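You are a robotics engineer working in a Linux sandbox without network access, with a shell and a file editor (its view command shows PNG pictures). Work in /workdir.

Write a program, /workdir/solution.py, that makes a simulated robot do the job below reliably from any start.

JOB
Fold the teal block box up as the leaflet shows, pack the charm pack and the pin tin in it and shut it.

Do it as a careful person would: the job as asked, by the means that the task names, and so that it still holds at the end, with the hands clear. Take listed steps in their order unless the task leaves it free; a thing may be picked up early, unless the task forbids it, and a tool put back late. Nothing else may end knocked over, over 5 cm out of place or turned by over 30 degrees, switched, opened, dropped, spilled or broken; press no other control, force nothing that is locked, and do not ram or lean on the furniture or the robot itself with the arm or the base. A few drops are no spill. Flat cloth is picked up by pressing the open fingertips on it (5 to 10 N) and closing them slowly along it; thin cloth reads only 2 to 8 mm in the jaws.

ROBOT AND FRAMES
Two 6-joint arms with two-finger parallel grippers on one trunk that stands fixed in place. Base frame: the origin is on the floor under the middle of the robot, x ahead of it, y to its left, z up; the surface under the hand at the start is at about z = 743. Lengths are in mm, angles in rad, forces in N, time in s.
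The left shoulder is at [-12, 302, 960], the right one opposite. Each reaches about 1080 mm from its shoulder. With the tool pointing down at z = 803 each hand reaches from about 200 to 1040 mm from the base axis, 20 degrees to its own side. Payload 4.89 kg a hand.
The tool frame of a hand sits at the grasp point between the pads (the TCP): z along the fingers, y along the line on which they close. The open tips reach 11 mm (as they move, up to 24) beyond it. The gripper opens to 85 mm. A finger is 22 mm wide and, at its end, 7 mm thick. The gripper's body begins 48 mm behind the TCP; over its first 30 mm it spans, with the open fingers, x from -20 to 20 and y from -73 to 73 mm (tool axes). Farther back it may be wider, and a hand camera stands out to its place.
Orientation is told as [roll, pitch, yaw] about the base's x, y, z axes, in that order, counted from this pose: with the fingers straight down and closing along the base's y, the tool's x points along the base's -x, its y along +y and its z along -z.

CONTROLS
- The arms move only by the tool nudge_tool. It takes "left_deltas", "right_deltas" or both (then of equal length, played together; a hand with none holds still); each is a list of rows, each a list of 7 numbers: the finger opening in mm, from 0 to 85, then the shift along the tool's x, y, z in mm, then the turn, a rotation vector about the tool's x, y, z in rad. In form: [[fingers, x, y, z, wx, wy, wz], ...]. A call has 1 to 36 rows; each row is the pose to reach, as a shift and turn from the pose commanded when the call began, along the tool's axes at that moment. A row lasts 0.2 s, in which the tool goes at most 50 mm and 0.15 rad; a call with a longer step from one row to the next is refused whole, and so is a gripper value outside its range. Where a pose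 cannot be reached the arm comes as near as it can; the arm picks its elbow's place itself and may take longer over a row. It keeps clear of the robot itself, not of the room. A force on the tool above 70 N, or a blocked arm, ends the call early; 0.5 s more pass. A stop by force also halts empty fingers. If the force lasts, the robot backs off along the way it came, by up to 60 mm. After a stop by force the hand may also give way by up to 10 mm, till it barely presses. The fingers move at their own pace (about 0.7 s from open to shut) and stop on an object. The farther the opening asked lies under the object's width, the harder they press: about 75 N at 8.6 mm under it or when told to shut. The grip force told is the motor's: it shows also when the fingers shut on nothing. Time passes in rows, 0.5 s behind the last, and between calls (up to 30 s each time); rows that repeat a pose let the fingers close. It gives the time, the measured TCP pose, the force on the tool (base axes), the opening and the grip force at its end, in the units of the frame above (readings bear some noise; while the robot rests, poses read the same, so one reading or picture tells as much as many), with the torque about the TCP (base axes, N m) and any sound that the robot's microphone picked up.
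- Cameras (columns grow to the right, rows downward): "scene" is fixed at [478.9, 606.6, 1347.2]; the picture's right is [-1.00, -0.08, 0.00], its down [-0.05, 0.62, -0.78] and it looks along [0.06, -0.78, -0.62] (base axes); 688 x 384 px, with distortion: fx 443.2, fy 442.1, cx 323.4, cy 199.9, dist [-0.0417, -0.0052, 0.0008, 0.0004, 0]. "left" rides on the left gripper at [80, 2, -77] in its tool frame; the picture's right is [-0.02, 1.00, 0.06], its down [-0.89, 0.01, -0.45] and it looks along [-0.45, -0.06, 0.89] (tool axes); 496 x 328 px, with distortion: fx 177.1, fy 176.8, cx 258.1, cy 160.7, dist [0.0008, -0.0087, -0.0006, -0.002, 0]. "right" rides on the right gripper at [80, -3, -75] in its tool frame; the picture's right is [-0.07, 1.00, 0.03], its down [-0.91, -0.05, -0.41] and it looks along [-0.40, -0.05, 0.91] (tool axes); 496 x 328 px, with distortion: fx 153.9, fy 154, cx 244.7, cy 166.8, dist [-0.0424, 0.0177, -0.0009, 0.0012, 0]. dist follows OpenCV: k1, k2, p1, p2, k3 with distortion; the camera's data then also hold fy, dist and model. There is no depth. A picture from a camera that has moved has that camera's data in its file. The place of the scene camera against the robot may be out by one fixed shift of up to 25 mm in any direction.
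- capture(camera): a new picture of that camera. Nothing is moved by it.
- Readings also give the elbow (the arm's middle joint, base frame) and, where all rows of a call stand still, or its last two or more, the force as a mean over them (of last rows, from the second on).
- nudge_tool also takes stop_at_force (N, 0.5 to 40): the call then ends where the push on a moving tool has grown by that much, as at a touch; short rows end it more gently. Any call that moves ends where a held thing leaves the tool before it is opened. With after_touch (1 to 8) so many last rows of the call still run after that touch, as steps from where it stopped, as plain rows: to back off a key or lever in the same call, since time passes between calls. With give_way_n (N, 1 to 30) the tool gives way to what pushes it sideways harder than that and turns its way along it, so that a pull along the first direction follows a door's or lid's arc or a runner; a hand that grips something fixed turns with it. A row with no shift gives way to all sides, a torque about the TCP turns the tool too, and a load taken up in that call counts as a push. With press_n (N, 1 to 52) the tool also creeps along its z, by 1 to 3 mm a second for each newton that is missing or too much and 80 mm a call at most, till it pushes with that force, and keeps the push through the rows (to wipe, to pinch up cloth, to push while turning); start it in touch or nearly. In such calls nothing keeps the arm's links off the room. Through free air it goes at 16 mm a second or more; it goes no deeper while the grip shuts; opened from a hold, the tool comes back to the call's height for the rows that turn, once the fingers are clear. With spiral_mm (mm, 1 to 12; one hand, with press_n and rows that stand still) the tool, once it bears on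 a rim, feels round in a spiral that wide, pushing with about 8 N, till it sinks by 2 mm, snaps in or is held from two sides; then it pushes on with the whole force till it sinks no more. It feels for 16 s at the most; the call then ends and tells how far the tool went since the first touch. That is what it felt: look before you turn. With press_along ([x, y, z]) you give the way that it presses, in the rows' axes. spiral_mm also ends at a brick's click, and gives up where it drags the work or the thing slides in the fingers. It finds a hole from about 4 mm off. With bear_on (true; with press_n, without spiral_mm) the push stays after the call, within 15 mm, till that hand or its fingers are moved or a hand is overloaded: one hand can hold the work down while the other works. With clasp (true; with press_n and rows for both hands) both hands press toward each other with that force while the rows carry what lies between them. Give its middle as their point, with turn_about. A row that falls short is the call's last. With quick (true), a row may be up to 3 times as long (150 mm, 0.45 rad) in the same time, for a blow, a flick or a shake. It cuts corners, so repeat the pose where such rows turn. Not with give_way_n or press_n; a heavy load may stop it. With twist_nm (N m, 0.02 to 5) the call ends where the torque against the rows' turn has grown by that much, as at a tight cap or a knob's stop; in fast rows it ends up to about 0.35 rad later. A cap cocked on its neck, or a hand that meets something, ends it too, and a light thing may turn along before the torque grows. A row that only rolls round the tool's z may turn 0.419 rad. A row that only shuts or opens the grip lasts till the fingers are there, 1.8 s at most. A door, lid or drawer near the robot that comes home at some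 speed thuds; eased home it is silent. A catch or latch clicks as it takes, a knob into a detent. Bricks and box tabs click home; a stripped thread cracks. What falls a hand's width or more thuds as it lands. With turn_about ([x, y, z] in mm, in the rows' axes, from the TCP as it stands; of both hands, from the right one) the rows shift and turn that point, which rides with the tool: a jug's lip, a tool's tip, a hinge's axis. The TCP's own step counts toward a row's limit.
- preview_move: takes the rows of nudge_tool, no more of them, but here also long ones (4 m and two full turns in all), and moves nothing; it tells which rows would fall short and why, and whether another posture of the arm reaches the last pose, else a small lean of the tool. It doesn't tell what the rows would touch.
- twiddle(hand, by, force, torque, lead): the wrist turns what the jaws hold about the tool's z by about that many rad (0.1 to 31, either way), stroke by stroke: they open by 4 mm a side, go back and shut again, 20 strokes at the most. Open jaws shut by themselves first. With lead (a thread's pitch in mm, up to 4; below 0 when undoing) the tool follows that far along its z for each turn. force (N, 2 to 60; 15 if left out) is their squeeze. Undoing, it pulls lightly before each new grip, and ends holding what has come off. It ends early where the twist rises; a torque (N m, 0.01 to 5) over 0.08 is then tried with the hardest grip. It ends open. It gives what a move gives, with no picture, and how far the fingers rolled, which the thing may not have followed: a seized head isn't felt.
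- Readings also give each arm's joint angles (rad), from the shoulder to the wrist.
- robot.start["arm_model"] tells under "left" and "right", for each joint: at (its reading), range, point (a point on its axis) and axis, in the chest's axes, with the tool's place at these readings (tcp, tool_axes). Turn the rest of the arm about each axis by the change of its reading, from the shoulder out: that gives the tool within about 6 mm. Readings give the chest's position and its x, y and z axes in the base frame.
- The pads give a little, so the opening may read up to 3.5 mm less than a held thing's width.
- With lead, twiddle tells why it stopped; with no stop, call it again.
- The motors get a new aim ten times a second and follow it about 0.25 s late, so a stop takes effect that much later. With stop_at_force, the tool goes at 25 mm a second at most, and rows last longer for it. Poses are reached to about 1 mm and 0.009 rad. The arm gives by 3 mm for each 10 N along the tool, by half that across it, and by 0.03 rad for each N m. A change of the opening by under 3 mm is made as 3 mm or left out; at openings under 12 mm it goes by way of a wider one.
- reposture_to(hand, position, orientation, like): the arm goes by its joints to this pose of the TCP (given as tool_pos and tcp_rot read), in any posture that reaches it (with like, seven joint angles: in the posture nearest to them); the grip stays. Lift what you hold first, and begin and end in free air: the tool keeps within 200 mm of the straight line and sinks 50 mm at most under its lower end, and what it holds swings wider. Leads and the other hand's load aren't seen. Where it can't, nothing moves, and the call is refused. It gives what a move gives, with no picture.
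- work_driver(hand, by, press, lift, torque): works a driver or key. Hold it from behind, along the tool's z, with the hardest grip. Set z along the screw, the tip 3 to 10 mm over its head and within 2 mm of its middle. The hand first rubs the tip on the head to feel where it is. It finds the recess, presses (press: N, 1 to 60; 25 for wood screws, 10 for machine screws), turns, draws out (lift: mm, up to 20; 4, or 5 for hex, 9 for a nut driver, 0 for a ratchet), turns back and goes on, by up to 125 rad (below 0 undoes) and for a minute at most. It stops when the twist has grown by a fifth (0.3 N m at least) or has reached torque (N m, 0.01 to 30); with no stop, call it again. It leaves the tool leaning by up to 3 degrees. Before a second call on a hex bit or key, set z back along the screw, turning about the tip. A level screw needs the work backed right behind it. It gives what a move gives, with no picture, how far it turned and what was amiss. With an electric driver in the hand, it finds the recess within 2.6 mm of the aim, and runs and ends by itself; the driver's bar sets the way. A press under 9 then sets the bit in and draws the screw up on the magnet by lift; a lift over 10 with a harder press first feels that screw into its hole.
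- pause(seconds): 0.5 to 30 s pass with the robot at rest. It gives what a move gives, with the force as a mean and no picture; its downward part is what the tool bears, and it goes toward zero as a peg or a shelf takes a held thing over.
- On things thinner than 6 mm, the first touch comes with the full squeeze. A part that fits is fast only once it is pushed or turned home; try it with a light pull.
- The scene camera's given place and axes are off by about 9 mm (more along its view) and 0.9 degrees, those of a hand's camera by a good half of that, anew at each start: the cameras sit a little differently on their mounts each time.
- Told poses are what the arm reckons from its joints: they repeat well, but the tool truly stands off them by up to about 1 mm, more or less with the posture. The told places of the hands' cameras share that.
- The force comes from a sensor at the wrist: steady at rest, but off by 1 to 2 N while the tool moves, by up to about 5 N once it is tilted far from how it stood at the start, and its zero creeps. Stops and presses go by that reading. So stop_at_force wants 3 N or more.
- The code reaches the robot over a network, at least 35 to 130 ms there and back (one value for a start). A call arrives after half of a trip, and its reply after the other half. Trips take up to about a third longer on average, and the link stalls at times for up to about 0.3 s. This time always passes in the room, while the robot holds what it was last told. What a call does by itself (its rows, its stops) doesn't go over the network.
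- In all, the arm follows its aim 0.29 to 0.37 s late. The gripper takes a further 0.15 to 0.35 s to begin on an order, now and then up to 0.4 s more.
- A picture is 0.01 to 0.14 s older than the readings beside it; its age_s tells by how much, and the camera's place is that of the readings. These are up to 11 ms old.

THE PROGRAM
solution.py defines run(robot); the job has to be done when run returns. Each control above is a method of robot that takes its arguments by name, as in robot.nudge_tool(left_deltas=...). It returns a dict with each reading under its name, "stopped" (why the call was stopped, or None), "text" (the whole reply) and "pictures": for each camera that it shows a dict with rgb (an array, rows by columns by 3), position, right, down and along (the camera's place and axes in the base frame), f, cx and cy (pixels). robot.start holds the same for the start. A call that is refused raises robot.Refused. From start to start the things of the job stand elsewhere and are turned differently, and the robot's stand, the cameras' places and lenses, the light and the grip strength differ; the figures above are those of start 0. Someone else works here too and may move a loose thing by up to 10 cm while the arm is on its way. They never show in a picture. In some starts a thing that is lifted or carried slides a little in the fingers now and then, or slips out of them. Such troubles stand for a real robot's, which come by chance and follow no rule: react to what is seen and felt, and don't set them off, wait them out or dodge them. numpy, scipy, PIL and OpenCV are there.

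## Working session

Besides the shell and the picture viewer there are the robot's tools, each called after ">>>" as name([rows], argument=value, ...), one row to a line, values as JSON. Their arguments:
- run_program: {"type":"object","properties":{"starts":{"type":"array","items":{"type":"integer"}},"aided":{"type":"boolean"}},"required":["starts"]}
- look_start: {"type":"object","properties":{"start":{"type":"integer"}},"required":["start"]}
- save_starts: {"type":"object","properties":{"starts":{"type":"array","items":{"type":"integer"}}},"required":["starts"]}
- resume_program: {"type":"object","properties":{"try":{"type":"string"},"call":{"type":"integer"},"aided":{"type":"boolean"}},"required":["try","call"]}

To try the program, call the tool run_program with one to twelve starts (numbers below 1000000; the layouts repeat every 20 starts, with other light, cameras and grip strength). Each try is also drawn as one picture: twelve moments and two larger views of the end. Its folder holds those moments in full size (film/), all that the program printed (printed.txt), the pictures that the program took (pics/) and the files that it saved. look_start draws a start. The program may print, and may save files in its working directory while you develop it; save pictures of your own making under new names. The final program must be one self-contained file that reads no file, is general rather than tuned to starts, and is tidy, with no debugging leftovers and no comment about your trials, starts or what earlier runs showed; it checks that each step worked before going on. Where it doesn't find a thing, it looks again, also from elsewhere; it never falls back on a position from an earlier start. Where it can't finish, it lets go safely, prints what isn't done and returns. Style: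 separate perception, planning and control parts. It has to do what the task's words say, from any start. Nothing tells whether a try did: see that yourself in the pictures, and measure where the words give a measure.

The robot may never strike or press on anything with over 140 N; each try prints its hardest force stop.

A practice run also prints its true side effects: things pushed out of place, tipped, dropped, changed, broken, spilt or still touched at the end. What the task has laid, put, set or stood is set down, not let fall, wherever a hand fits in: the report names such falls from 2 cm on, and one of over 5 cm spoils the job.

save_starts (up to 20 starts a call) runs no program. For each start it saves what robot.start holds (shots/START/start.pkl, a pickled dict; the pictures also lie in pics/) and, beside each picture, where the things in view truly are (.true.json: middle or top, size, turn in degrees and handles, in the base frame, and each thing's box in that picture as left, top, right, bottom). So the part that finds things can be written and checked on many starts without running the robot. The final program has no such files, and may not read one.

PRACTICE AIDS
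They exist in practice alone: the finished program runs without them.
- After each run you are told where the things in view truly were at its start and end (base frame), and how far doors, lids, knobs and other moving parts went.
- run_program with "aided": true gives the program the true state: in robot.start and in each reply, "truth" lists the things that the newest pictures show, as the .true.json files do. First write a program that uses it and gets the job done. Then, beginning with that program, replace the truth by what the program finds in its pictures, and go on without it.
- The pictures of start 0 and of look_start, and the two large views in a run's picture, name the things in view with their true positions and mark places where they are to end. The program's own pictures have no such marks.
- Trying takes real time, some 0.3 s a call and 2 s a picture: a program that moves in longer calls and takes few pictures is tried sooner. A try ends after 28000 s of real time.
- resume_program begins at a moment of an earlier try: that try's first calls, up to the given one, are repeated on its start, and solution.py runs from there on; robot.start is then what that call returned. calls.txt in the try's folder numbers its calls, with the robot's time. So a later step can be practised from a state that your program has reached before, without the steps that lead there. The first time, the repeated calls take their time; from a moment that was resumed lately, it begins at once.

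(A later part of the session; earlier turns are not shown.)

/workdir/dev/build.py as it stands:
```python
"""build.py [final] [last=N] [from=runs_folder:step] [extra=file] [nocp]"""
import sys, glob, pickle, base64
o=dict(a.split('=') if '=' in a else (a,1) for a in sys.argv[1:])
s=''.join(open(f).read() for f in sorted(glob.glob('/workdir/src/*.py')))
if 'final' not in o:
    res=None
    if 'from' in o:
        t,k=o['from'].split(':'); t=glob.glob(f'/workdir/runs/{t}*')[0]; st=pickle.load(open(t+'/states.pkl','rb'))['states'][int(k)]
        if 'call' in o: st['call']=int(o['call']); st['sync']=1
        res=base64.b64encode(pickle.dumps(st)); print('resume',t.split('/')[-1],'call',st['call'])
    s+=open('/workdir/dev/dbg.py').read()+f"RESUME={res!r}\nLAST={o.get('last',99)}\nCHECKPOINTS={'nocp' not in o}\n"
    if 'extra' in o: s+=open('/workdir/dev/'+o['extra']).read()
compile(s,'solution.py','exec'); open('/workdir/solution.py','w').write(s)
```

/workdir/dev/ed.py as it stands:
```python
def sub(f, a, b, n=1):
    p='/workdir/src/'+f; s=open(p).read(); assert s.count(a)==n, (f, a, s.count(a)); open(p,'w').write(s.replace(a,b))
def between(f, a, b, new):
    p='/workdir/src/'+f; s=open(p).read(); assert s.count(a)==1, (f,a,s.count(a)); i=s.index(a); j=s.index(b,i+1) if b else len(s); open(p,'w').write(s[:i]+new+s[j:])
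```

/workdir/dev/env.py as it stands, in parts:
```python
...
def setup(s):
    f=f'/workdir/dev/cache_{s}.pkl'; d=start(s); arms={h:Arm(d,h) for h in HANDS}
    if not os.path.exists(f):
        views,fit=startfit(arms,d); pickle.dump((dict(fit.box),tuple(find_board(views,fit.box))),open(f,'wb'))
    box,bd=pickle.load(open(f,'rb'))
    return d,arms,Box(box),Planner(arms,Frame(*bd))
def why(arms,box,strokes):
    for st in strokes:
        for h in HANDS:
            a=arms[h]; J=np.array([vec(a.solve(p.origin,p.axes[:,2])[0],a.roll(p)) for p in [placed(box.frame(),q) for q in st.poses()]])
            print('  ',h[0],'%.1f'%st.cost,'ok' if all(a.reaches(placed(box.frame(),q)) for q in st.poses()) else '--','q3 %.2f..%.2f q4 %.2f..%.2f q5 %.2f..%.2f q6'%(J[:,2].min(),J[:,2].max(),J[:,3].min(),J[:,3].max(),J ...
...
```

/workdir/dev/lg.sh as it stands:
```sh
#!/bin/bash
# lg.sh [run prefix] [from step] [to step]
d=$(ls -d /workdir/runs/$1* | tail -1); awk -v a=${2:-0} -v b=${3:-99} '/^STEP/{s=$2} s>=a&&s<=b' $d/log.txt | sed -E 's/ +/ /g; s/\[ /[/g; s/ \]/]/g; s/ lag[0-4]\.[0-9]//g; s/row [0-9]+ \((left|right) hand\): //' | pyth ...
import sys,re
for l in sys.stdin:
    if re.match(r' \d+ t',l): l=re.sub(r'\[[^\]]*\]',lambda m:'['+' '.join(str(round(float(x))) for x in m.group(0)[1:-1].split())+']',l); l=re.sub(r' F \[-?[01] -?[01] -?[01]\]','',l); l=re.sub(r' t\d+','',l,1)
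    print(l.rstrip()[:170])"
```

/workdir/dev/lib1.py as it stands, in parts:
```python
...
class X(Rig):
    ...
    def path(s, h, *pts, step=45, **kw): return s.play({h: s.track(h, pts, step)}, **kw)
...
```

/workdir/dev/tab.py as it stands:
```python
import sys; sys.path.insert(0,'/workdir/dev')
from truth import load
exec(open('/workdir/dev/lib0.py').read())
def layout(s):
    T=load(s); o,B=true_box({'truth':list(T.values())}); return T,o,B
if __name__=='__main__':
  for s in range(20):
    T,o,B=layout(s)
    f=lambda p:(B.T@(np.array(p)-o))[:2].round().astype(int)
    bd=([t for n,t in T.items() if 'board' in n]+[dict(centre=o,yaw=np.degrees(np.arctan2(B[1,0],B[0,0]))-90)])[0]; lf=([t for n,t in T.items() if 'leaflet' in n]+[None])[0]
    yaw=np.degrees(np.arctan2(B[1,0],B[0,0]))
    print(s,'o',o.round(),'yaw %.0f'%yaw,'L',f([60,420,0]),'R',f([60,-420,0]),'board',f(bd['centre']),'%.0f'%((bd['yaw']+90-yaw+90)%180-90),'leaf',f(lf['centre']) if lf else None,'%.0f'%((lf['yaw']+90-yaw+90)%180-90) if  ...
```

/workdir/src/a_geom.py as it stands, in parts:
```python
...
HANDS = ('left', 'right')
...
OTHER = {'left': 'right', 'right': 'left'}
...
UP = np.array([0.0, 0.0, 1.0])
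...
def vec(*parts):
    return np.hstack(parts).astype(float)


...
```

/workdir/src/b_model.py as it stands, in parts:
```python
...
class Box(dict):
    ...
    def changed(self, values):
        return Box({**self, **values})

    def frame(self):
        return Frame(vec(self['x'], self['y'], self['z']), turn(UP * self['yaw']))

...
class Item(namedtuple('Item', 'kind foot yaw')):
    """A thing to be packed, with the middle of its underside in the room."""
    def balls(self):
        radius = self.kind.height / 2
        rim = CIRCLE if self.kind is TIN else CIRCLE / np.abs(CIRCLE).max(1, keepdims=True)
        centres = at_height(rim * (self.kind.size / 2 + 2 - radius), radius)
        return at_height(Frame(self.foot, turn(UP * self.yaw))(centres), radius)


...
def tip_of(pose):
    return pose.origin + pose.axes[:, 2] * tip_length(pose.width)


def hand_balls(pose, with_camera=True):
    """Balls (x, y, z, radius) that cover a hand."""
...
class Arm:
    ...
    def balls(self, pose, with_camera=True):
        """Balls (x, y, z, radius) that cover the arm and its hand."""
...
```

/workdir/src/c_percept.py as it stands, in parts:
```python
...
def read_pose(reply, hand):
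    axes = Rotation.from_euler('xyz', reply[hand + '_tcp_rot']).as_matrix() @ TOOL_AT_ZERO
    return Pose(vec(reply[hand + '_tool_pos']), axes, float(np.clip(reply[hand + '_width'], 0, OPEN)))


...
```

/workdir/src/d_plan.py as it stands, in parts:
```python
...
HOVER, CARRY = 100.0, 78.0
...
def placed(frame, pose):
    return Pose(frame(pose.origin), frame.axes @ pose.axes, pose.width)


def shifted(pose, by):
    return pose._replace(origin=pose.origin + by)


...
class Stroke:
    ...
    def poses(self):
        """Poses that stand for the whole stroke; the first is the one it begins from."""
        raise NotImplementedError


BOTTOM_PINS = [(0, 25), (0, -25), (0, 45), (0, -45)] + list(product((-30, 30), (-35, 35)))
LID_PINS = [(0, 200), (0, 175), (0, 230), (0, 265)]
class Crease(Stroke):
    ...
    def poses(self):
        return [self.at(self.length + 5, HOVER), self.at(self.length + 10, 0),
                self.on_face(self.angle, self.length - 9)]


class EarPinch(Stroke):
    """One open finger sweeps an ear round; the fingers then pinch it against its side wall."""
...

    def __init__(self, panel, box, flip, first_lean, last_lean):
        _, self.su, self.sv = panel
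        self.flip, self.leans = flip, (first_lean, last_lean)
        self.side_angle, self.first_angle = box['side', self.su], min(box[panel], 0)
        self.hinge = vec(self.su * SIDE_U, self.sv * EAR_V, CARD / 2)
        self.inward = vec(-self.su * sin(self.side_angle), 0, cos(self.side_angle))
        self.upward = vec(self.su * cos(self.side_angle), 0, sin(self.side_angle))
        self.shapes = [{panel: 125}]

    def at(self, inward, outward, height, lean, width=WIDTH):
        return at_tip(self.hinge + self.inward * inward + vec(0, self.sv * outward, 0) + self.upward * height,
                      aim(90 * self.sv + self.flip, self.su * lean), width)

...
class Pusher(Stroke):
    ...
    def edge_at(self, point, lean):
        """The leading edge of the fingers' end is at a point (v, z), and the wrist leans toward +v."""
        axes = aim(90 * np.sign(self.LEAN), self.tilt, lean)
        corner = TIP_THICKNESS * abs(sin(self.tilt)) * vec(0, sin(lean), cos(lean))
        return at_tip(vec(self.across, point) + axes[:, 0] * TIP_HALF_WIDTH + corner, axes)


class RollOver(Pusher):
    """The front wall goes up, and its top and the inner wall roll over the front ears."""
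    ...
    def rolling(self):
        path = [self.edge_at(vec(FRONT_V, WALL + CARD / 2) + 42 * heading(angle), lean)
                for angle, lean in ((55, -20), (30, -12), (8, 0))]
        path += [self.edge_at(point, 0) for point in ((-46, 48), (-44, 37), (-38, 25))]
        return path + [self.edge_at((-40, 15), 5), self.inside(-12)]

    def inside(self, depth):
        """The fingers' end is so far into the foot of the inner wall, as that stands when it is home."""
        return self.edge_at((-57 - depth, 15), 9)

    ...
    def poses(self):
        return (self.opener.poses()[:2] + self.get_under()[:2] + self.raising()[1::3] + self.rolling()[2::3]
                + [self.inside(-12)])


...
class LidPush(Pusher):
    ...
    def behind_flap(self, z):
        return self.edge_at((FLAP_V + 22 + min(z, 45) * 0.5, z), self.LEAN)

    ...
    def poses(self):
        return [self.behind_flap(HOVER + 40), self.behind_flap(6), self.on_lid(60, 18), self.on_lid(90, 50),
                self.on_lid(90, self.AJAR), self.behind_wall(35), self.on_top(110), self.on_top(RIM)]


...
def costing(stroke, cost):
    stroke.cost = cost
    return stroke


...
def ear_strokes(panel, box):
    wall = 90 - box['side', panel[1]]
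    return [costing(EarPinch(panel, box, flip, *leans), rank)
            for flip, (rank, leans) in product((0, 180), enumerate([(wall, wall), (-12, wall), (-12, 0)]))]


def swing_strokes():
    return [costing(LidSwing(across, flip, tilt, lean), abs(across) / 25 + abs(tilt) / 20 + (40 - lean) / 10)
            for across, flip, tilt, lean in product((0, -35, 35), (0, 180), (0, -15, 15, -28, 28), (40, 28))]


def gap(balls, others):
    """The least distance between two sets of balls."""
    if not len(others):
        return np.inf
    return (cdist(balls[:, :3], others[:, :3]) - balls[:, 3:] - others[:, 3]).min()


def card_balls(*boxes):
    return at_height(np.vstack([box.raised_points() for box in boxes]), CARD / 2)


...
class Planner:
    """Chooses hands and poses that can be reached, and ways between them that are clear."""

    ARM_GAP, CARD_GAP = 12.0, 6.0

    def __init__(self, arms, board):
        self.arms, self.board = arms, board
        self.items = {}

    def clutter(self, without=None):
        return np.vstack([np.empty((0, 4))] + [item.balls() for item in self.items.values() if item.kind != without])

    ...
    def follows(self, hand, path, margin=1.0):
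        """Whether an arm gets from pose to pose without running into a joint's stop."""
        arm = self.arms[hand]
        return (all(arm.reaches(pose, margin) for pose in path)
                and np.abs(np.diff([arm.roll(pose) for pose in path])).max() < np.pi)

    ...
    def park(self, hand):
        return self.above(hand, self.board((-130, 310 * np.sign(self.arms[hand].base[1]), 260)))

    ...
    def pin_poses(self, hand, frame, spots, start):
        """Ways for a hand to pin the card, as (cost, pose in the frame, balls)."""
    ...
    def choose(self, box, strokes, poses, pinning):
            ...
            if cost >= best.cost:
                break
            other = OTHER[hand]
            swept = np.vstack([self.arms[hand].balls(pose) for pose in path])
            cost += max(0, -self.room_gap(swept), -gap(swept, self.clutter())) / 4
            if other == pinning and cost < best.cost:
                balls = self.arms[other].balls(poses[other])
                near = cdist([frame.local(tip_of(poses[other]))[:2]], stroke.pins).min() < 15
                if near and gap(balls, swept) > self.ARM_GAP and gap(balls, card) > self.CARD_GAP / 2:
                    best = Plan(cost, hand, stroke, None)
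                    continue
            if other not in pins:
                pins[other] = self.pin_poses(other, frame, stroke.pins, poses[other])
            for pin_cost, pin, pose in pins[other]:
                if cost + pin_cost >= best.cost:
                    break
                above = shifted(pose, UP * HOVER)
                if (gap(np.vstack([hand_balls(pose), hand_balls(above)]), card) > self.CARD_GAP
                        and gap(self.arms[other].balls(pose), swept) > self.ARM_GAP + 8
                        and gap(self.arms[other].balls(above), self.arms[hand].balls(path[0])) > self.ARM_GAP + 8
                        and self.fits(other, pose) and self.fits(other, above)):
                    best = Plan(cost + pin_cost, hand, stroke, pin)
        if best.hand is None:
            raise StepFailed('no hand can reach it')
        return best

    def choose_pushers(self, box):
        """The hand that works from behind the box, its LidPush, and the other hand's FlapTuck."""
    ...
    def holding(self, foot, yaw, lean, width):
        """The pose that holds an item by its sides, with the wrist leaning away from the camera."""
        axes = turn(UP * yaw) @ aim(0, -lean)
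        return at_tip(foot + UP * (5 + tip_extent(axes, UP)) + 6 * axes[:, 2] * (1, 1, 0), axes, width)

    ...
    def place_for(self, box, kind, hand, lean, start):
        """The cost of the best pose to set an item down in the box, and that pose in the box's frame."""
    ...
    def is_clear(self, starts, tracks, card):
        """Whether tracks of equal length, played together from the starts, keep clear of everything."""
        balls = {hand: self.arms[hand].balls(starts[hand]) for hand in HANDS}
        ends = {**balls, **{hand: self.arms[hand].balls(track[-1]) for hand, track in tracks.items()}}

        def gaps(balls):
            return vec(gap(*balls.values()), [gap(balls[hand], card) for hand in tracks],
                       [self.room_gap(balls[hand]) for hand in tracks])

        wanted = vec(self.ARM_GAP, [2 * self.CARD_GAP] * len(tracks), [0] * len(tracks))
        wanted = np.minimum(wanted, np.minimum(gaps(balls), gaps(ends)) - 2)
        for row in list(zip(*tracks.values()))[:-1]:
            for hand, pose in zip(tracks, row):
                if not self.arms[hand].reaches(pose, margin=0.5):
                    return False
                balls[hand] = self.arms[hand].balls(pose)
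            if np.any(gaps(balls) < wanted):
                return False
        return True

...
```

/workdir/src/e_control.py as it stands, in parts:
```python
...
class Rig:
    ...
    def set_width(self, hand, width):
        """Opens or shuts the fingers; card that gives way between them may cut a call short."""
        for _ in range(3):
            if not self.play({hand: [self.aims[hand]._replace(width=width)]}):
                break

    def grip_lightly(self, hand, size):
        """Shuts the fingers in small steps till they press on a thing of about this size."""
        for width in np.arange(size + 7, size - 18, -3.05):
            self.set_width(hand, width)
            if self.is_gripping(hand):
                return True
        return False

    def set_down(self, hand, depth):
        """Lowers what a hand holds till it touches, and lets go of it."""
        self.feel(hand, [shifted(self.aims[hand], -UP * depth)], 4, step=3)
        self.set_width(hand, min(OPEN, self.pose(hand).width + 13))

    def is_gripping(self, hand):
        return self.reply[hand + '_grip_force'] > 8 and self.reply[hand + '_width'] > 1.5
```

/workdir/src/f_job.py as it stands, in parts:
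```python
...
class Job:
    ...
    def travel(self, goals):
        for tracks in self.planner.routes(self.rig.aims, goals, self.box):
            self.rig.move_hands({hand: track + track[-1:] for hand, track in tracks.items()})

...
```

View /workdir/runs/042_start2/film.png

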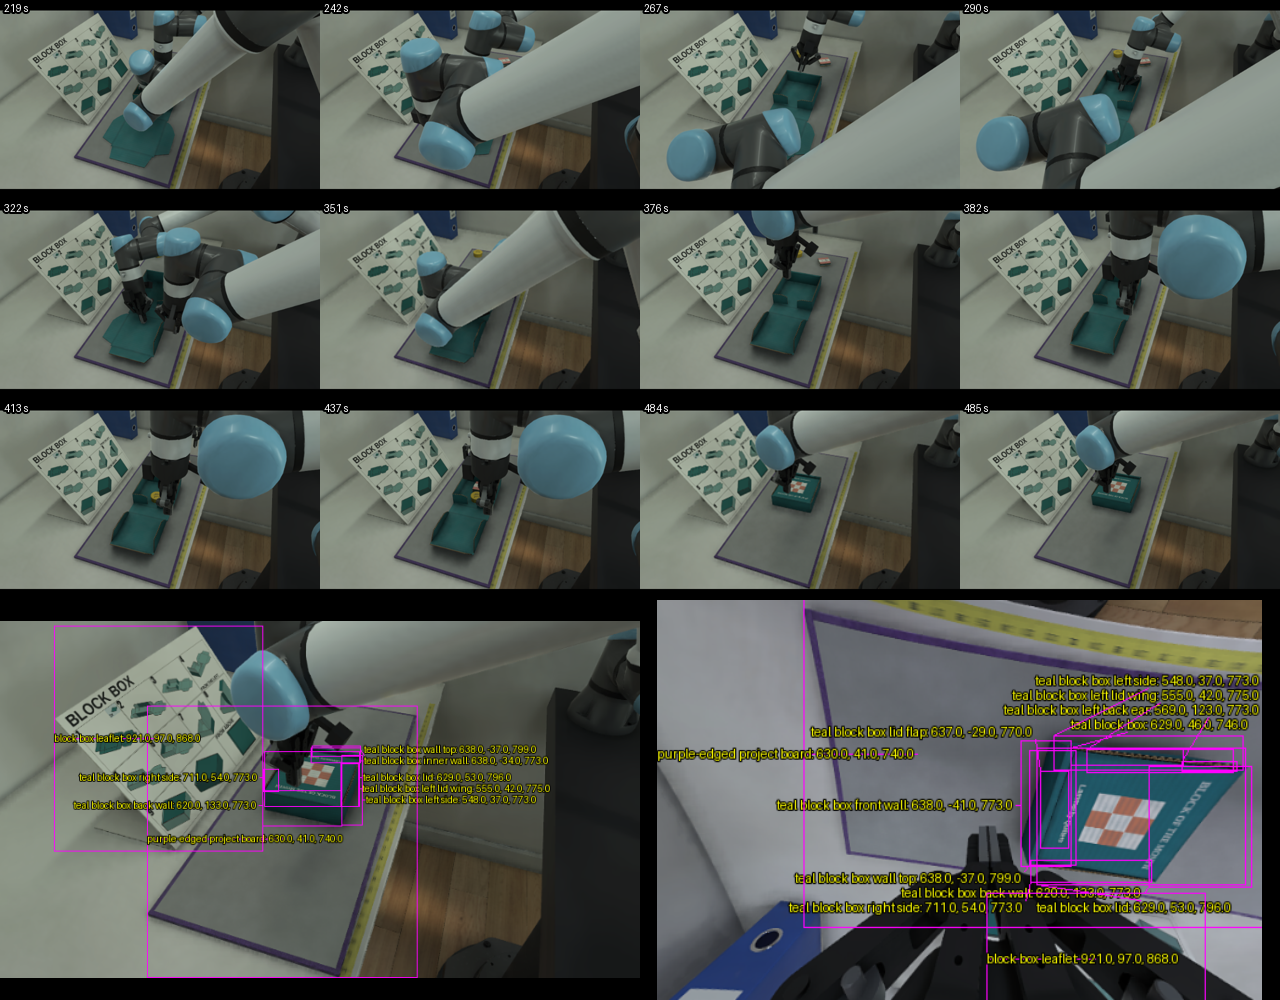

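```bash
cd /workdir && sed -i "s/'',l,1)/'',l,count=1)/" dev/lg.sh; cp -r src /tmp/src_042; cat dev/t3.py; cat dev/env.py
```

```text
exec(open('/workdir/dev/env.py').read())
for s in [int(a) for a in sys.argv[1:]] or range(20):
    d,arms,box,P=setup(s); T,o,B=layout(s)
    for k in (PACK,TIN): P.items[k]=Item(k,vec(T[k.name]['centre'][:2],box['z']),T[k.name]['yaw'] or 0)
    poses={h:read_pose(d,h) for h in HANDS}; pinning=None; out=[]; rows=0; tmax=0
    def travel(goals):
        mv=P.routes(poses,goals,box); poses.update(goals); return sum(len(list(m.values())[0]) for m in mv)
    try:
        for roll in (-1.5,1.5): out.append('%d'%travel(P.lookouts(box.frame()((0,70,0)),roll)))
    except StepFailed as e: out.append('FAIL(%s)'%str(e)[:8])
    ops=[(lambda su=su:crease_strokes(('side',su),53.7,170,(-42,42,-65,65)),{('side',su):80,('ear',su,1):-28,('ear',su,-1):-28}) for su in(-1,1)]
    ops+=[(lambda su=su,sv=sv:ear_strokes(('ear',su,sv),box),{('ear',su,sv):90}) for sv in(1,-1) for su in(-1,1)]
    ops+=[(roll_strokes,{'front':90,'top':88,'inner':92,('side',1):89,('side',-1):89})]
    ops+=[(lambda:crease_strokes('flap',44,70,(0,-35,35)),{'flap':35}),(swing_strokes,{})]
    ops+=[(lambda su=su:crease_strokes(('wing',su),45,185,(255,215)),{('wing',su):92}) for su in(-1,1)]+[(lambda:crease_strokes('flap',44,100,(0,-35,35)),{'flap':55})]
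    for strokes,after in ops:
        t0=time.time()
        try:
            pl=P.choose(box,strokes(),poses,pinning); fr=box.frame(); goals={pl.hand:placed(fr,pl.stroke.poses()[0])}
            if pl.pin is not None:
                if pinning: poses[pinning]=shifted(poses[pinning],UP*HOVER)
                goals[OTHER[pl.hand]]=shifted(placed(fr,pl.pin),UP*HOVER)
            n=travel(goals); rows+=n
            if pl.pin is not None: pinning=OTHER[pl.hand]; poses[pinning]=placed(fr,pl.pin)
            out.append('%s%s%.0f/%d'%(pl.hand[0].upper(),'*' if pl.pin is not None else '',pl.stroke.cost,n))
        except StepFailed as e: out.append('FAIL(%s)'%str(e)[:8])
        box=box.changed(after); tmax=max(tmax,time.time()-t0)
    poses={h:P.park(h) for h in HANDS}; t0=time.time()
    try:
        for k in sorted((PACK,TIN),key=lambda k:-P.choose_fetch(box,P.items[k],poses).cost):
            f=P.choose_fetch(box,P.items[k],poses); tp=tip_of(f.place); P.items[k]=Item(k,vec(tp[:2]-6*f.place.axes[:2,2],box['z']+3),box['yaw'])
            out.append('| %s %s lean%.0f c%.1f %s'%(k.name[:3],f.hand[0],np.degrees(np.arccos(-f.grasp.axes[2,2])),f.cost,box.frame().local(tp)[:2].round()))
    except StepFailed as e: out.append('FAIL(%s)'%str(e)[:8])
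    try:
        h,b,f=P.choose_pushers(box); out.append('| %s %d %d %d'%(h[0],b.across,b.tilt,f.tilt))
    except StepFailed as e: out.append('FAIL(%s)'%str(e)[:8])
    print(s,' '.join(out),'%.1fs %.1fs'%(tmax,time.time()-t0))
import sys, glob, pickle, time; sys.path.insert(0,'/workdir/dev')
from tab import layout
for f in sorted(glob.glob('/workdir/src/*.py')): exec(compile(open(f).read(),f,'exec'))
np.set_printoptions(suppress=True, precision=1, linewidth=220)
def start(s): return pickle.load(open(f'/workdir/shots/{s}/start.pkl','rb'))
def mkviews(arms, rep, pics, mounts=None):
    return [View(n,p,np.zeros(6) if mounts is None else mounts.values[CAMERAS.index(n)],np.vstack([arms[h].balls(read_pose(rep,h),h!=n) for h in HANDS])) for n,p in pics.items()]
def draw(v, box=None, k=1):
    im=(255*(np.clip(v.rgb,0,255)/255)**.7).astype(np.uint8)[...,::-1].copy()
    im[~v.clear]=im[~v.clear]*.75+np.array([0,0,60])
    im=cv2.resize(im,None,fx=k,fy=k,interpolation=cv2.INTER_CUBIC)
    P=lambda p:tuple(np.int32((p+.5)*k))
    if box is not None:
        m=EdgeMatch(v,box,3); fr=box.placements(); e=m.errors(fr)
        for p,q in zip(v.project(m.points(fr)),e): cv2.circle(im,P(p),1 if k>1 else 0,(0,255,0) if abs(q)<2.5 else (0,0,255),-1)
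    return im
def sheet(ims, cols, out='/workdir/dev/m1.png', scale=1):
    h=max(i.shape[0] for i in ims); w=max(i.shape[1] for i in ims); M=np.zeros((-(-len(ims)//cols)*h,cols*w,3),np.uint8)
    for k,i in enumerate(ims): r,c=divmod(k,cols); M[r*h:r*h+i.shape[0],c*w:c*w+i.shape[1]]=i
    cv2.imwrite(out,cv2.resize(M,None,fx=scale,fy=scale,interpolation=cv2.INTER_AREA))
import os
def setup(s):
    f=f'/workdir/dev/cache_{s}.pkl'; d=start(s); arms={h:Arm(d,h) for h in HANDS}
    if not os.path.exists(f):
        views,fit=startfit(arms,d); pickle.dump((dict(fit.box),tuple(find_board(views,fit.box))),open(f,'wb'))
    box,bd=pickle.load(open(f,'rb'))
    return d,arms,Box(box),Planner(arms,Frame(*bd))
def why(arms,box,strokes):
    for st in strokes:
        for h in HANDS:
            a=arms[h]; J=np.array([vec(a.solve(p.origin,p.axes[:,2])[0],a.roll(p)) for p in [placed(box.frame(),q) for q in st.poses()]])
            print('  ',h[0],'%.1f'%st.cost,'ok' if all(a.reaches(placed(box.frame(),q)) for q in st.poses()) else '--','q3 %.2f..%.2f q4 %.2f..%.2f q5 %.2f..%.2f q6'%(J[:,2].min(),J[:,2].max(),J[:,3].min(),J[:,3].max(),J[:,4].min(),J[:,4].max()),J[:,5].round(2).tolist())
def startfit(arms,d):
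    views=mkviews(arms,d,d['pictures']); b=find_box(views,Box.flat(600,0,750,0),550,range(0,360,3))
    return views,fit_box(views,b,dict(x=20,y=20,z=10,yaw=5),TOLD_MOUNTS,(25,18,12,8,5,3,3))
```

```bash
cd /workdir && python3 - <<'E'
import sys; sys.path.insert(0,'dev')
from ed import *
M,P,L,C,J='b_model.py','c_percept.py','d_plan.py','e_control.py','f_job.py'
sub(L,"behind_flap(6)","behind_flap(14)"); sub(J,"behind_flap(6)","behind_flap(14)")
between(C,"    def grip_lightly(","    def set_down(",'''    def grip_lightly(self, hand, size):
        """Shuts the fingers in small steps till they press on a thing of about this size."""
        for width in np.arange(size + 7, size - 18, -3.05):
            self.set_width(hand, width)
            if self.is_gripping(hand, 12):
                break

''')
sub(C,"def is_gripping(self, hand):","def is_gripping(self, hand, force=4):"); sub(C,"'_grip_force'] > 8","'_grip_force'] > force")
s=open('dev/t3.py').read()
s=s.replace("tp=tip_of(f.place); P.items[k]=Item(k,vec(tp[:2]-6*f.place.axes[:2,2]","g=P.holding(P.items[k].foot,f.yaw,f.lean,k.size); travel({f.hand:shifted(g,UP*CARRY),OTHER[f.hand]:P.park(OTHER[f.hand])}); pl=placed(box.frame(),P.place_for(box,k,f.hand,f.lean,g)[1]); travel({f.hand:shifted(pl,UP*CARRY)}); tp=tip_of(pl); P.items[k]=Item(k,vec(tp[:2]-6*pl.axes[:2,2]").replace("np.degrees(np.arccos(-f.grasp.axes[2,2]))","f.lean")
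s=s.replace("h,b,f=P.choose_pushers(box);","h,b,f=P.choose_pushers(box); travel({h:placed(box.frame(),b.poses()[0]),OTHER[h]:placed(box.frame(),f.poses()[0])});").replace(":80,",":88,").replace("-28","-39")
open('dev/t3.py','w').write(s)
E
python3 dev/t3.py
```

```text
Traceback (most recent call last):
  File "/workdir/dev/t3.py", line 9, in <module>
    for roll in (-1.5,1.5): out.append('%d'%travel(P.lookouts(box.frame()((0,70,0)),roll)))
                                            ~~~~~~^^^^^^^^^^^^^^^^^^^^^^^^^^^^^^^^^^^^^^^^
  File "/workdir/dev/t3.py", line 7, in travel
    mv=P.routes(poses,goals,box); poses.update(goals); return sum(len(list(m.values())[0]) for m in mv)
  File "/workdir/src/d_plan.py", line 538, in routes
    card = card_balls(box)
  File "/workdir/src/d_plan.py", line 303, in card_balls
    return at_height(np.vstack([box.raised_points() for box in boxes]), CARD / 2)
                                ~~~~~~~~~~~~~~~~~^^
  File "/workdir/src/b_model.py", line 113, in raised_points
    frames = self.placements()
  File "/workdir/src/b_model.py", line 106, in placements
    frames = {None: self.frame().then(folding('back', -self['back'] * self['on_lid']))}
                                                                      ~~~~^^^^^^^^^^
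KeyError: 'on_lid'
```

```bash
cd /workdir && sed -i "s/return d,arms,Box(box),/return d,arms,Box(box,on_lid=False),/" dev/env.py && python3 dev/t3.py | sed 's/ lean/ l/g; s/\. / /g; s/\.\]/]/g; s/  */ /g' | sed -E 's#/[0-9]+##g'
```

```text
0 14 24 R*0 R0 L*0 L*0 R*0 R*0 R*6 L*0 L*1 L*0 L*0 L0 | cha r l0 c1.1 [ 0 -34] | pin r l0 c0.9 [-0 34] | l 0 0 0 2.7s 1.0s
1 14 24 R*0 R0 L*0 L*0 R*0 R*0 R*6 L*0 L*1 L*0 L*0 L0 | cha r l0 c1.0 [ -0 -34] | pin r l0 c0.8 [ 0 34] | l 0 0 0 2.5s 1.0s
2 15 24 R*0 R*0 L*0 L*0 R*0 R*0 R*6 L*0 L*1 L*0 L*0 L0 | pin r l0 c0.9 [ 0 34] | cha r l0 c1.0 [ -0 -34] | l 0 0 0 3.4s 1.1s
3 16 24 R*0 L*0 L0 L0 R*0 L*0 R*6 L*0 L*0 L*0 L0 L0 | pin l l32 c5.5 [ 2 -37] | cha l l0 c0.8 [ 0 34] | l 0 0 -15 2.4s 0.9s
4 14 24 R*0 L*1 L*0 L*0 R*0 R*1 R*6 L*0 L*1 L*0 L0 L0 | cha r l0 c0.9 [-0 34] | pin r l0 c0.8 [ 0 -34] | l 0 0 0 2.4s 0.9s
5 14 24 R*0 L*1 L*0 L*1 R*0 R*1 R*6 L*0 L*1 L*0 L0 L0 | cha r l0 c0.9 [-0 34] | pin r l0 c0.9 [ 0 -34] | l 0 0 0 2.3s 1.0s
6 15 24 R*0 L*0 L0 L0 R*0 L*1 R*6 L*0 L*1 L*0 L0 L0 | pin r l32 c5.3 [ 2 37] | cha l l22 c4.5 [ -0 -36] | l 0 0 -15 1.8s 0.9s
7 16 24 R*0 L*0 L0 L0 R*0 L*0 R*8 L*0 L*1 R*0 L*0 L0 | pin r l32 c5.8 [37 0] | cha r l0 c2.3 [-34 0] | l 0 15 -28 1.0s 0.9s
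8 15 24 L*0 L0 FAIL(no hand ) R*0 L*0 L*0 L*6 R*0 R*1 R*0 R*0 R0 | cha r l12 c3.1 [ 0 33] | pin r l12 c2.6 [ -1 -35] | r 0 0 0 2.1s 1.0s
9 15 24 R*0 R0 L*0 L*0 R*0 R*0 R*6 L*0 L*1 L*0 L*0 L0 | pin l l0 c1.5 [ 0 34] | cha r l0 c1.0 [ -0 -34] | l 0 28 0 4.0s 1.3s
10 16 24 R*0 L*0 L0 L0 R*0 L*1 R*6 L*0 L*0 R*0 L*0 L0 | pin r l0 c2.6 [-34 0] | cha l l0 c2.2 [34 -0] | l 0 0 -15 1.5s 1.1s
11 17 24 R*0 R*0 L*0 L*0 R*0 R*0 R*6 L*0 L*1 L*0 L*0 L0 | pin r l0 c0.9 [ 0 34] | cha r l0 c1.1 [ -0 -34] | l 0 0 0 7.8s 1.4s
12 15 24 R*0 R0 L*0 L*0 R*1 R*0 R*6 L*0 L*1 L*0 L*0 L0 | pin r l0 c0.9 [ 0 34] | cha r l0 c1.0 [ -0 -34] | l 0 15 0 4.5s 1.4s
13 15 24 R*0 L*0 L0 L0 R*0 FAIL(no hand ) R*6 L*0 L*0 L*0 L0 L0 | cha l l42 c8.1 [ 0 -38] | pin l l42 c11.0 [-3 32] | l 0 0 -15 1.9s 0.8s
14 15 24 R*0 R0 L*0 L*0 R*0 R*0 R*6 L*0 L*1 L*0 L*0 L0 | cha r l0 c0.8 [ 0 34] | pin r l0 c0.9 [ -0 -34] | l 0 0 0 4.8s 1.4s
15 17 24 R*0 R*0 L*1 L*0 R*0 R*0 R*6 L*0 L*1 L*0 L0 L0 | cha r l0 c0.9 [ -0 -34] | pin r l0 c0.9 [-0 34] | l 0 0 0 7.6s 1.4s
16 15 24 R*0 L*0 L0 L0 R*0 L*1 R*8 L*0 L*1 R*0 L*0 L0 | pin r l0 c2.2 [-34 -0] | cha r l12 c3.3 [35 0] | l 0 15 -28 1.4s 1.0s
17 15 24 R*0 L*1 L*0 L*0 R*0 R*1 R*6 L*0 L*1 L*0 L0 L0 | pin r l0 c1.1 [-0 34] | cha r l0 c1.0 [ -0 -34] | l 0 0 0 2.9s 1.0s
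18 16 24 R*0 R0 L*0 L*0 R*0 R*0 R*6 L*0 L*1 R*0 L*0 L0 | cha r l0 c1.0 [-0 34] | pin r l0 c1.2 [ 0 -34] | l 0 15 0 5.2s 1.3s
19 15 24 R*0 L*1 L*0 L*1 R*0 R*1 R*6 L*0 L*1 L*0 L0 L0 | cha r l0 c1.0 [ 0 -34] | pin r l0 c1.1 [-0 34] | l 0 0 0 5.5s 1.1s
```

```bash
cd /workdir && cat > dev/t6.py <<'E'
exec(open('/workdir/dev/env.py').read())
for s,panel in ((8,('ear',-1,1)),(13,('ear',1,-1))):
    d,arms,box,P=setup(s); box=box.changed({('side',1):88,('side',-1):88,**{('ear',a,b):-39 for a in(-1,1) for b in(-1,1)}})
    print(s,box.frame().origin,box['yaw']); why(arms,box,ear_strokes(panel,box)[::3])
d,arms,box,P=setup(2); box=box.changed({('side',1):89,('side',-1):89,**{('ear',a,b):90 for a in(-1,1) for b in(-1,1)}})
fr=box.frame(); st=RollOver(0,0,0); card=card_balls(box)
print([P.follows('right',[placed(fr,p) for p in RollOver(0,f,0).poses()]) for f in (0,180)])
R=[]
for c,pin,pose in P.pin_poses('left',fr,st.pins+[(0,55)],read_pose(d,'left')):
    if gap(hand_balls(pose),card)>0:
        g=vec([gap(arms['left'].balls(pose),arms['right'].balls(placed(fr,p))) for p in st.poses()]); R.append((-g.min(),c,tip_of(pin)[:2],pin.axes[:,2]*57,round(gap(hand_balls(pose),card)),g[-4:]))
for r in sorted(R,key=lambda r:r[0])[:6]: print(*r[2:])
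E
python3 dev/t6.py
```

```text
8 [662.1 205.8 754.7] 195.0005003668056
   l 0.0 ok q3 0.73..1.44 q4 1.71..2.12 q5 1.56..1.56 q6 [-2.02, -2.02, -2.04, -1.99, -2.0, -1.99]
   r 0.0 -- q3 0.00..0.51 q4 1.34..1.67 q5 1.56..1.56 q6 [-1.37, -1.37, -1.32, -1.27, -1.26, -1.27]
   l 0.0 ok q3 0.73..1.44 q4 1.71..2.12 q5 1.56..1.56 q6 [1.12, 1.12, 1.1, 1.16, 1.14, 1.16]
   r 0.0 -- q3 0.00..0.51 q4 1.34..1.67 q5 1.56..1.56 q6 [1.77, 1.77, 1.82, 1.87, 1.88, 1.87]
13 [739.3 122.8 754.7] 31.711787884000373
   l 0.0 -- q3 0.00..1.01 q4 1.36..1.92 q5 1.55..1.55 q6 [-2.32, -2.32, -2.36, -2.33, -2.35, -2.33]
   r 0.0 -- q3 0.00..0.00 q4 1.35..1.44 q5 1.57..1.58 q6 [-1.72, -1.72, -1.7, -1.66, -1.66, -1.66]
   l 0.0 -- q3 0.00..1.01 q4 1.36..1.92 q5 1.55..1.55 q6 [0.83, 0.82, 0.78, 0.81, 0.79, 0.82]
   r 0.0 -- q3 0.00..0.00 q4 1.35..1.44 q5 1.57..1.58 q6 [1.42, 1.42, 1.44, 1.48, 1.48, 1.48]
[False, np.True_]
[ 0. 25.] [  0.  -35.1 -44.9] 1 [116.7  45.5  25.6  11.8]
[ 0. 55.] [-19.3 -18.2 -50.5] 1 [112.6  37.4  18.2   5.4]
[ 0. 55.] [ 19.3 -18.2 -50.5] 1 [112.6  37.4  18.2   5.4]
[30. 35.] [  0.  -26.8 -50.3] 1 [110.8  33.2  13.1   0. ]
[-30.  35.] [  0.  -26.8 -50.3] 1 [110.8  33.2  13.1   0. ]
[ 0. 25.] [-25.8 -23.  -45.4] 5 [93.4 30.2  8.5 -4. ]
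```

```bash
cd /workdir && python3 - <<'E'
import sys; sys.path.insert(0,'dev')
from ed import *
M,P,L,C,J='b_model.py','c_percept.py','d_plan.py','e_control.py','f_job.py'
sub(L,"""((-46, 48), (-44, 37), (-38, 25))]
        return path + [self.edge_at((-40, 15), 5), self.inside(-12)]""","""((-46, 48), (-44, 37), (-38, 25))]
        return path + [self.inside(-17), self.inside(0)]""")
sub(L,"self.edge_at((-57 - depth, 15), 9)","self.edge_at((-57 - depth, 16), np.interp(depth, (-17, 0), (0, 7)))")
sub(L,"+ [self.inside(-12)])","+ [self.inside(0)])")
sub(L,"box, flip, first_lean, last_lean):","box, flip, tilt, first_lean, last_lean):")
sub(L,"self.flip, self.leans = flip, (first_lean","self.flip, self.tilt, self.leans = flip, tilt, (first_lean")
sub(L,"self.su * lean), width)","self.su * lean, self.tilt), width)")
between(L,"    return [costing(EarPinch(","def swing_strokes",'''    return [costing(EarPinch(panel, box, flip, tilt, *leans), rank + abs(tilt) / 7)
            for flip, tilt, (rank, leans) in product((0, 180), (0, -12, 12),
                                                     enumerate([(wall, wall), (-12, wall), (-22, -5)]))]


''')
E
python3 dev/t3.py | sed 's/ lean/ l/g; s/\. / /g; s/\.\]/]/g; s/  */ /g' | sed -E 's#/[0-9]+##g; s/\|.*\|//'
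```

```text
0 14 24 R*0 R0 L*0 L*0 R*0 R*0 R6 L*0 L*1 L*0 L*0 L0  l 0 0 0 2.6s 1.0s
1 14 24 R*0 R0 L*0 L*0 R*0 R*0 R6 L*0 L*1 L*0 L*0 L0  l 0 0 0 2.5s 1.0s
2 15 24 R*0 R*0 L*0 L*0 R*0 R*0 R6 L*0 L*1 L*0 L*0 L0  l 0 0 0 3.4s 1.1s
3 16 24 R*0 L*0 L0 L0 R*0 L*0 R*6 L*0 L*0 L*0 L0 L0  l 0 0 -15 2.4s 0.9s
4 14 24 R*0 L*1 L*0 L*0 R*0 R*1 R6 L*0 L*1 L*0 L0 L0  l 0 0 0 2.6s 1.0s
5 14 24 R*0 L*1 L*0 L*1 R*0 R*1 R6 L*0 L*1 L*0 L0 L0  l 0 0 0 2.4s 1.0s
6 15 24 R*0 L*0 L0 L0 R*0 L*1 R*6 L*0 L*1 L*0 L0 L0  l 0 0 -15 1.7s 0.9s
7 16 24 R*0 L*0 L0 L0 R*0 L*0 R*8 L*0 L*1 R*0 L*0 L0  l 0 15 -28 1.0s 0.8s
8 15 24 L*0 L0 R*2 R*0 L*0 L*0 L6 R*0 R*1 R*0 R*0 R0  r 0 0 0 1.9s 1.0s
9 15 24 R*0 R0 L*0 L*0 R*0 R*0 R6 L*0 L*1 L*0 L*0 L0  l 0 28 0 4.1s 1.3s
10 16 24 R*0 L*0 L0 L0 R*0 L*1 R*6 L*0 L*0 R*0 L*0 L0  l 0 0 -15 1.4s 1.0s
11 17 24 R*0 R*0 L*0 L*0 R*0 R*0 R6 L*0 L*1 L*0 L*0 L0  l 0 0 0 7.3s 1.5s
12 15 24 R*0 R0 L*0 L*0 R*1 R*0 R6 L*0 L*1 L*0 L*0 L0  l 0 15 0 4.0s 1.4s
13 15 24 R*0 L*0 L0 L0 R*0 FAIL(no hand ) R6 L*0 L*0 L*0 L0 L0  l 0 0 -15 1.7s 0.7s
14 15 24 R*0 R0 L*0 L*0 R*0 R*0 R6 L*0 L*1 L*0 L*0 L0  l 0 0 0 4.4s 1.3s
15 17 24 R*0 R*0 L*1 L*0 R*0 R*0 R6 L*0 L*1 L*0 L0 L0  l 0 0 0 7.2s 1.5s
16 15 24 R*0 L*0 L0 L0 R*0 L*1 R*8 L*0 L*1 R*0 L*0 L0  l 0 15 -28 1.4s 0.9s
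17 15 24 R*0 L*1 L*0 L*0 R*0 R*1 R*6 L*0 L*1 L*0 L0 L0  l 0 0 0 2.7s 1.0s
18 16 24 R*0 R0 L*0 L*0 R*0 R*0 R6 L*0 L*1 R*0 L*0 L0  l 0 15 0 4.6s 1.2s
19 15 24 R*0 L*1 L*0 L*1 R*0 R*1 R*6 L*0 L*1 L*0 L0 L0  l 0 0 0 5.2s 1.0s
```

```bash
cd /workdir && cat > dev/t6.py <<'E'
exec(open('/workdir/dev/env.py').read())
for s,panel in ((13,('ear',1,-1)),):
    d,arms,box,P=setup(s); box=box.changed({('side',1):88,('side',-1):88,**{('ear',a,b):-39 for a in(-1,1) for b in(-1,1)}})
    print([(st.tilt,st.leans,h) for st in ear_strokes(panel,box)[:9] for h in HANDS if P.follows(h,[placed(box.frame(),p) for p in st.poses()])])
    print({(tuple(tip_of(p)[:2].round().astype(int).tolist()),tuple((-p.axes[:2,2]*57).round().astype(int).tolist())) for c,p,_ in P.pin_poses('right',box.frame(),BOTTOM_PINS,read_pose(d,'right')) if p.axes[1,2]<.1})
d,arms,box,P=setup(2); box=box.changed({('side',1):89,('side',-1):89,**{('ear',a,b):90 for a in(-1,1) for b in(-1,1)}})
fr=box.frame(); st=RollOver(0,180,0); card=card_balls(box)
R=[]
for c,pin,pose in P.pin_poses('left',fr,st.pins+[(0,15),(0,35)],read_pose(d,'left')):
    if gap(hand_balls(pose),card)>0:
        g=vec([gap(arms['left'].balls(pose),arms['right'].balls(placed(fr,p))) for p in st.poses()]); R.append((-g.min(),c,tip_of(pin)[:2],pin.axes[:,2]*57,round(gap(hand_balls(pose),card)),g[-4:]))
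for r in sorted(R,key=lambda r:r[0])[:8]: print(*r[2:])
E
python3 dev/t6.py
```

```text
[(0, (-22, -5), 'left'), (12, (-12, 2), 'left'), (12, (-22, -5), 'left')]
{((0, -45), (-18, 0)), ((30, -35), (-26, 23)), ((-30, -35), (-27, 0)), ((0, 45), (-27, 0)), ((0, -25), (-18, 0)), ((0, 25), (-35, 0)), ((-30, -35), (-19, 18)), ((0, 45), (-19, 18)), ((-30, 35), (-19, 18)), ((0, -45), (0, 35)), ((-30, 35), (-18, 0)), ((0, -25), (0, 35)), ((30, 35), (-18, 0)), ((30, -35), (-35, 0)), ((0, -45), (-26, 23)), ((0, 25), (0, 18)), ((-30, 35), (0, 35)), ((0, -25), (-26, 23)), ((0, 25), (0, 27)), ((-30, -35), (-18, 0)), ((0, 25), (-13, 12)), ((-30, 35), (-26, 23)), ((30, -35), (0, 18)), ((0, -45), (-35, 0)), ((30, 35), (-26, 23)), ((0, 45), (-18, 0)), ((0, -25), (-35, 0)), ((-30, -35), (0, 35)), ((-30, 35), (-35, 0)), ((30, -35), (-13, 12)), ((-30, -35), (13, 12)), ((30, 35), (-35, 0)), ((-30, -35), (-26, 23)), ((0, 25), (-27, 0)), ((0, -45), (0, 18)), ((0, 45), (-26, 23)), ((0, 25), (-19, 18)), ((0, -45), (0, 27)), ((0, -25), (0, 18)), ((0, -45), (-13, 12)), ((30, -35), (-27, 0)), ((0, -25), (0, 27)), ((-30, 35), (0, 18)), ((-30, -35), (-35, 0)), ((0, -25), (-13, 12)), ((30, -35), (-19, 18)), ((0, 45), (-35, 0)), ((-30, 35), (0, 27)), ((30, 35), (-13, 12)), ((0, 25), (0, 35)), ((-30, 35), (-13, 12)), ((0, -45), (-27, 0)), ((-30, -35), (0, 18)), ((0, 25), (-18, 0)), ((0, -25), (-27, 0)), ((0, -45), (-19, 18)), ((-30, -35), (0, 27)), ((0, 45), (0, 18)), ((0, 45), (0, 27)), ((0, -25), (-19, 18)), ((30, -35), (-18, 0)), ((-30, -35), (-13, 12)), ((-30, 35), (-27, 0)), ((30, 35), (-27, 0)), ((0, 45), (-13, 12)), ((30, 35), (-19, 18)), ((0, 25), (-26, 23))}
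[ 0. 25.] [  0.  -35.1 -44.9] 1 [116.7  45.5  25.6  28. ]
[ 0. 35.] [ 25.8 -23.  -45.4] 2 [102.3  37.7  17.4  19.5]
[ 0. 35.] [-25.8 -23.  -45.4] 2 [102.3  37.7  17.4  19.5]
[ 0. 15.] [  0.  -35.1 -44.9] 6 [108.4  37.2  15.9  18. ]
[-30.  35.] [  0.  -26.8 -50.3] 1 [110.8  33.2  13.1  16. ]
[30. 35.] [  0.  -26.8 -50.3] 1 [110.8  33.2  13.1  16. ]
[ 0. 35.] [  0.  -26.8 -50.3] 5 [110.3  32.9  12.8  15.7]
[ 0. 25.] [ 25.8 -23.  -45.4] 5 [93.4 30.2  8.5 10.3]
```

```bash
cd /workdir && python3 - <<'E'
import sys; sys.path.insert(0,'dev')
from ed import *
M,P,L,C,J='b_model.py','c_percept.py','d_plan.py','e_control.py','f_job.py'
sub(L,"BOTTOM_PINS = [(0, 25), (0, -25), (0, 45), (0, -45)] + list(product((-30, 30), (-35, 35)))","BOTTOM_PINS = list(product([0], (15, -15, 34, -34, 48, -48))) + list(product((-30, 30), (-35, 35)))")
sub(L,"gap(balls, swept) > self.ARM_GAP and","gap(balls, swept) > self.ARM_GAP / 2 and")
sub(L,"self.ARM_GAP + 8","self.ARM_GAP",2)
sub(L,"ARM_GAP, CARD_GAP = 12.0, 6.0","ARM_GAP, CARD_GAP = 11.0, 4.0"); sub(L,"[2 * self.CARD_GAP]","[3 * self.CARD_GAP]")
E
python3 dev/t3.py | sed 's/ lean/ l/g; s/\. / /g; s/\.\]/]/g; s/  */ /g' | sed -E 's#/[0-9]+##g; s/\|.*\|//; s/ [0-9]+ 24//'
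```

```text
0 R*0 L*1 L*0 L*0 R*0 R*0 R*0 L*0 L*0 L*0 L*0 L0  l 0 0 0 1.0s 1.0s
1 R*0 R*0 L*0 L*0 R*0 R*0 R*0 L*0 L*0 L*0 L0 L0  l 0 0 0 0.9s 1.0s
2 R*0 R*0 L*0 L*0 R*0 R*0 R*0 L*0 L*0 L*0 L0 L0  l 0 0 0 0.8s 1.1s
3 R*0 L*1 L*0 L0 R*0 L*0 R*0 L*0 L*0 L*0 L0 L0  l 0 0 -15 0.9s 0.9s
4 R*0 L*1 L*0 L*0 R*0 R*2 R*0 L*0 L*1 L*0 L0 L0  l 0 0 0 0.8s 1.0s
5 R*0 L*1 L*0 L*1 R*0 R*2 R*0 L*0 L*1 L*0 L0 L0  l 0 0 0 0.9s 0.9s
6 R*0 L*1 L*0 L*0 R*0 L*1 R*0 L*0 L*0 L*0 L0 L0  l 0 0 -15 0.7s 0.8s
7 R*0 L*0 L0 L0 R*0 L*0 R*8 L*0 L*1 R*0 L*0 L0  l 0 15 -28 0.8s 0.8s
8 L*0 L0 L*0 R*0 L*0 L*0 L*0 R*0 R*1 R*0 R*0 R0  r 0 0 0 0.7s 0.9s
9 R*0 R*0 L*0 L*0 R*0 R*0 R*0 L*0 L*1 L*0 L*0 L0  l 0 28 0 0.8s 1.2s
10 R*0 L*1 L*0 L0 R*0 L*1 R*2 L*0 L*0 L*3 L0 L0  l 0 0 -15 0.7s 0.9s
11 R*0 R*0 L*0 L*0 R*0 R*0 R*0 L*0 L*0 L*0 L0 L0  l 0 0 0 1.1s 1.2s
12 R*0 R*0 L*0 L*0 R*1 R*0 R*0 L*0 L*1 L*0 L*0 L0  l 0 15 0 0.9s 1.1s
13 R*0 L*1 L*0 L0 R*0 L*2 R*0 L*0 L*0 L*0 L0 L0  l 0 0 -15 0.7s 0.7s
14 R*0 R*0 L*0 L*0 R*0 R*0 R*0 L*0 L*0 L*0 L*0 L0  l 0 0 0 1.0s 1.2s
15 R*0 R*0 L*1 L*0 R*0 R*0 R*0 L*0 L*0 L*0 L0 L0  l 0 0 0 1.2s 1.2s
16 R*0 L*1 L*0 L0 R*0 L*2 R*8 L*0 L*1 L*0 L0 L0  l 0 15 -28 1.1s 0.8s
17 R*0 L*1 L*0 L*0 R*0 R*2 R*0 L*0 L*0 L*0 L0 L0  l 0 0 0 0.8s 0.9s
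18 R*0 R*0 L*0 L*0 R*0 R*0 R*0 L*0 L*0 R*0 L*0 L0  l 0 15 0 1.0s 1.1s
19 R*0 L*0 L*0 L*1 R*0 R*1 R*0 L*0 L*0 L*0 L0 L0  l 0 0 0 0.8s 0.9s
```

```bash
cd /workdir && python3 dev/build.py
```

```text
(no output)
```

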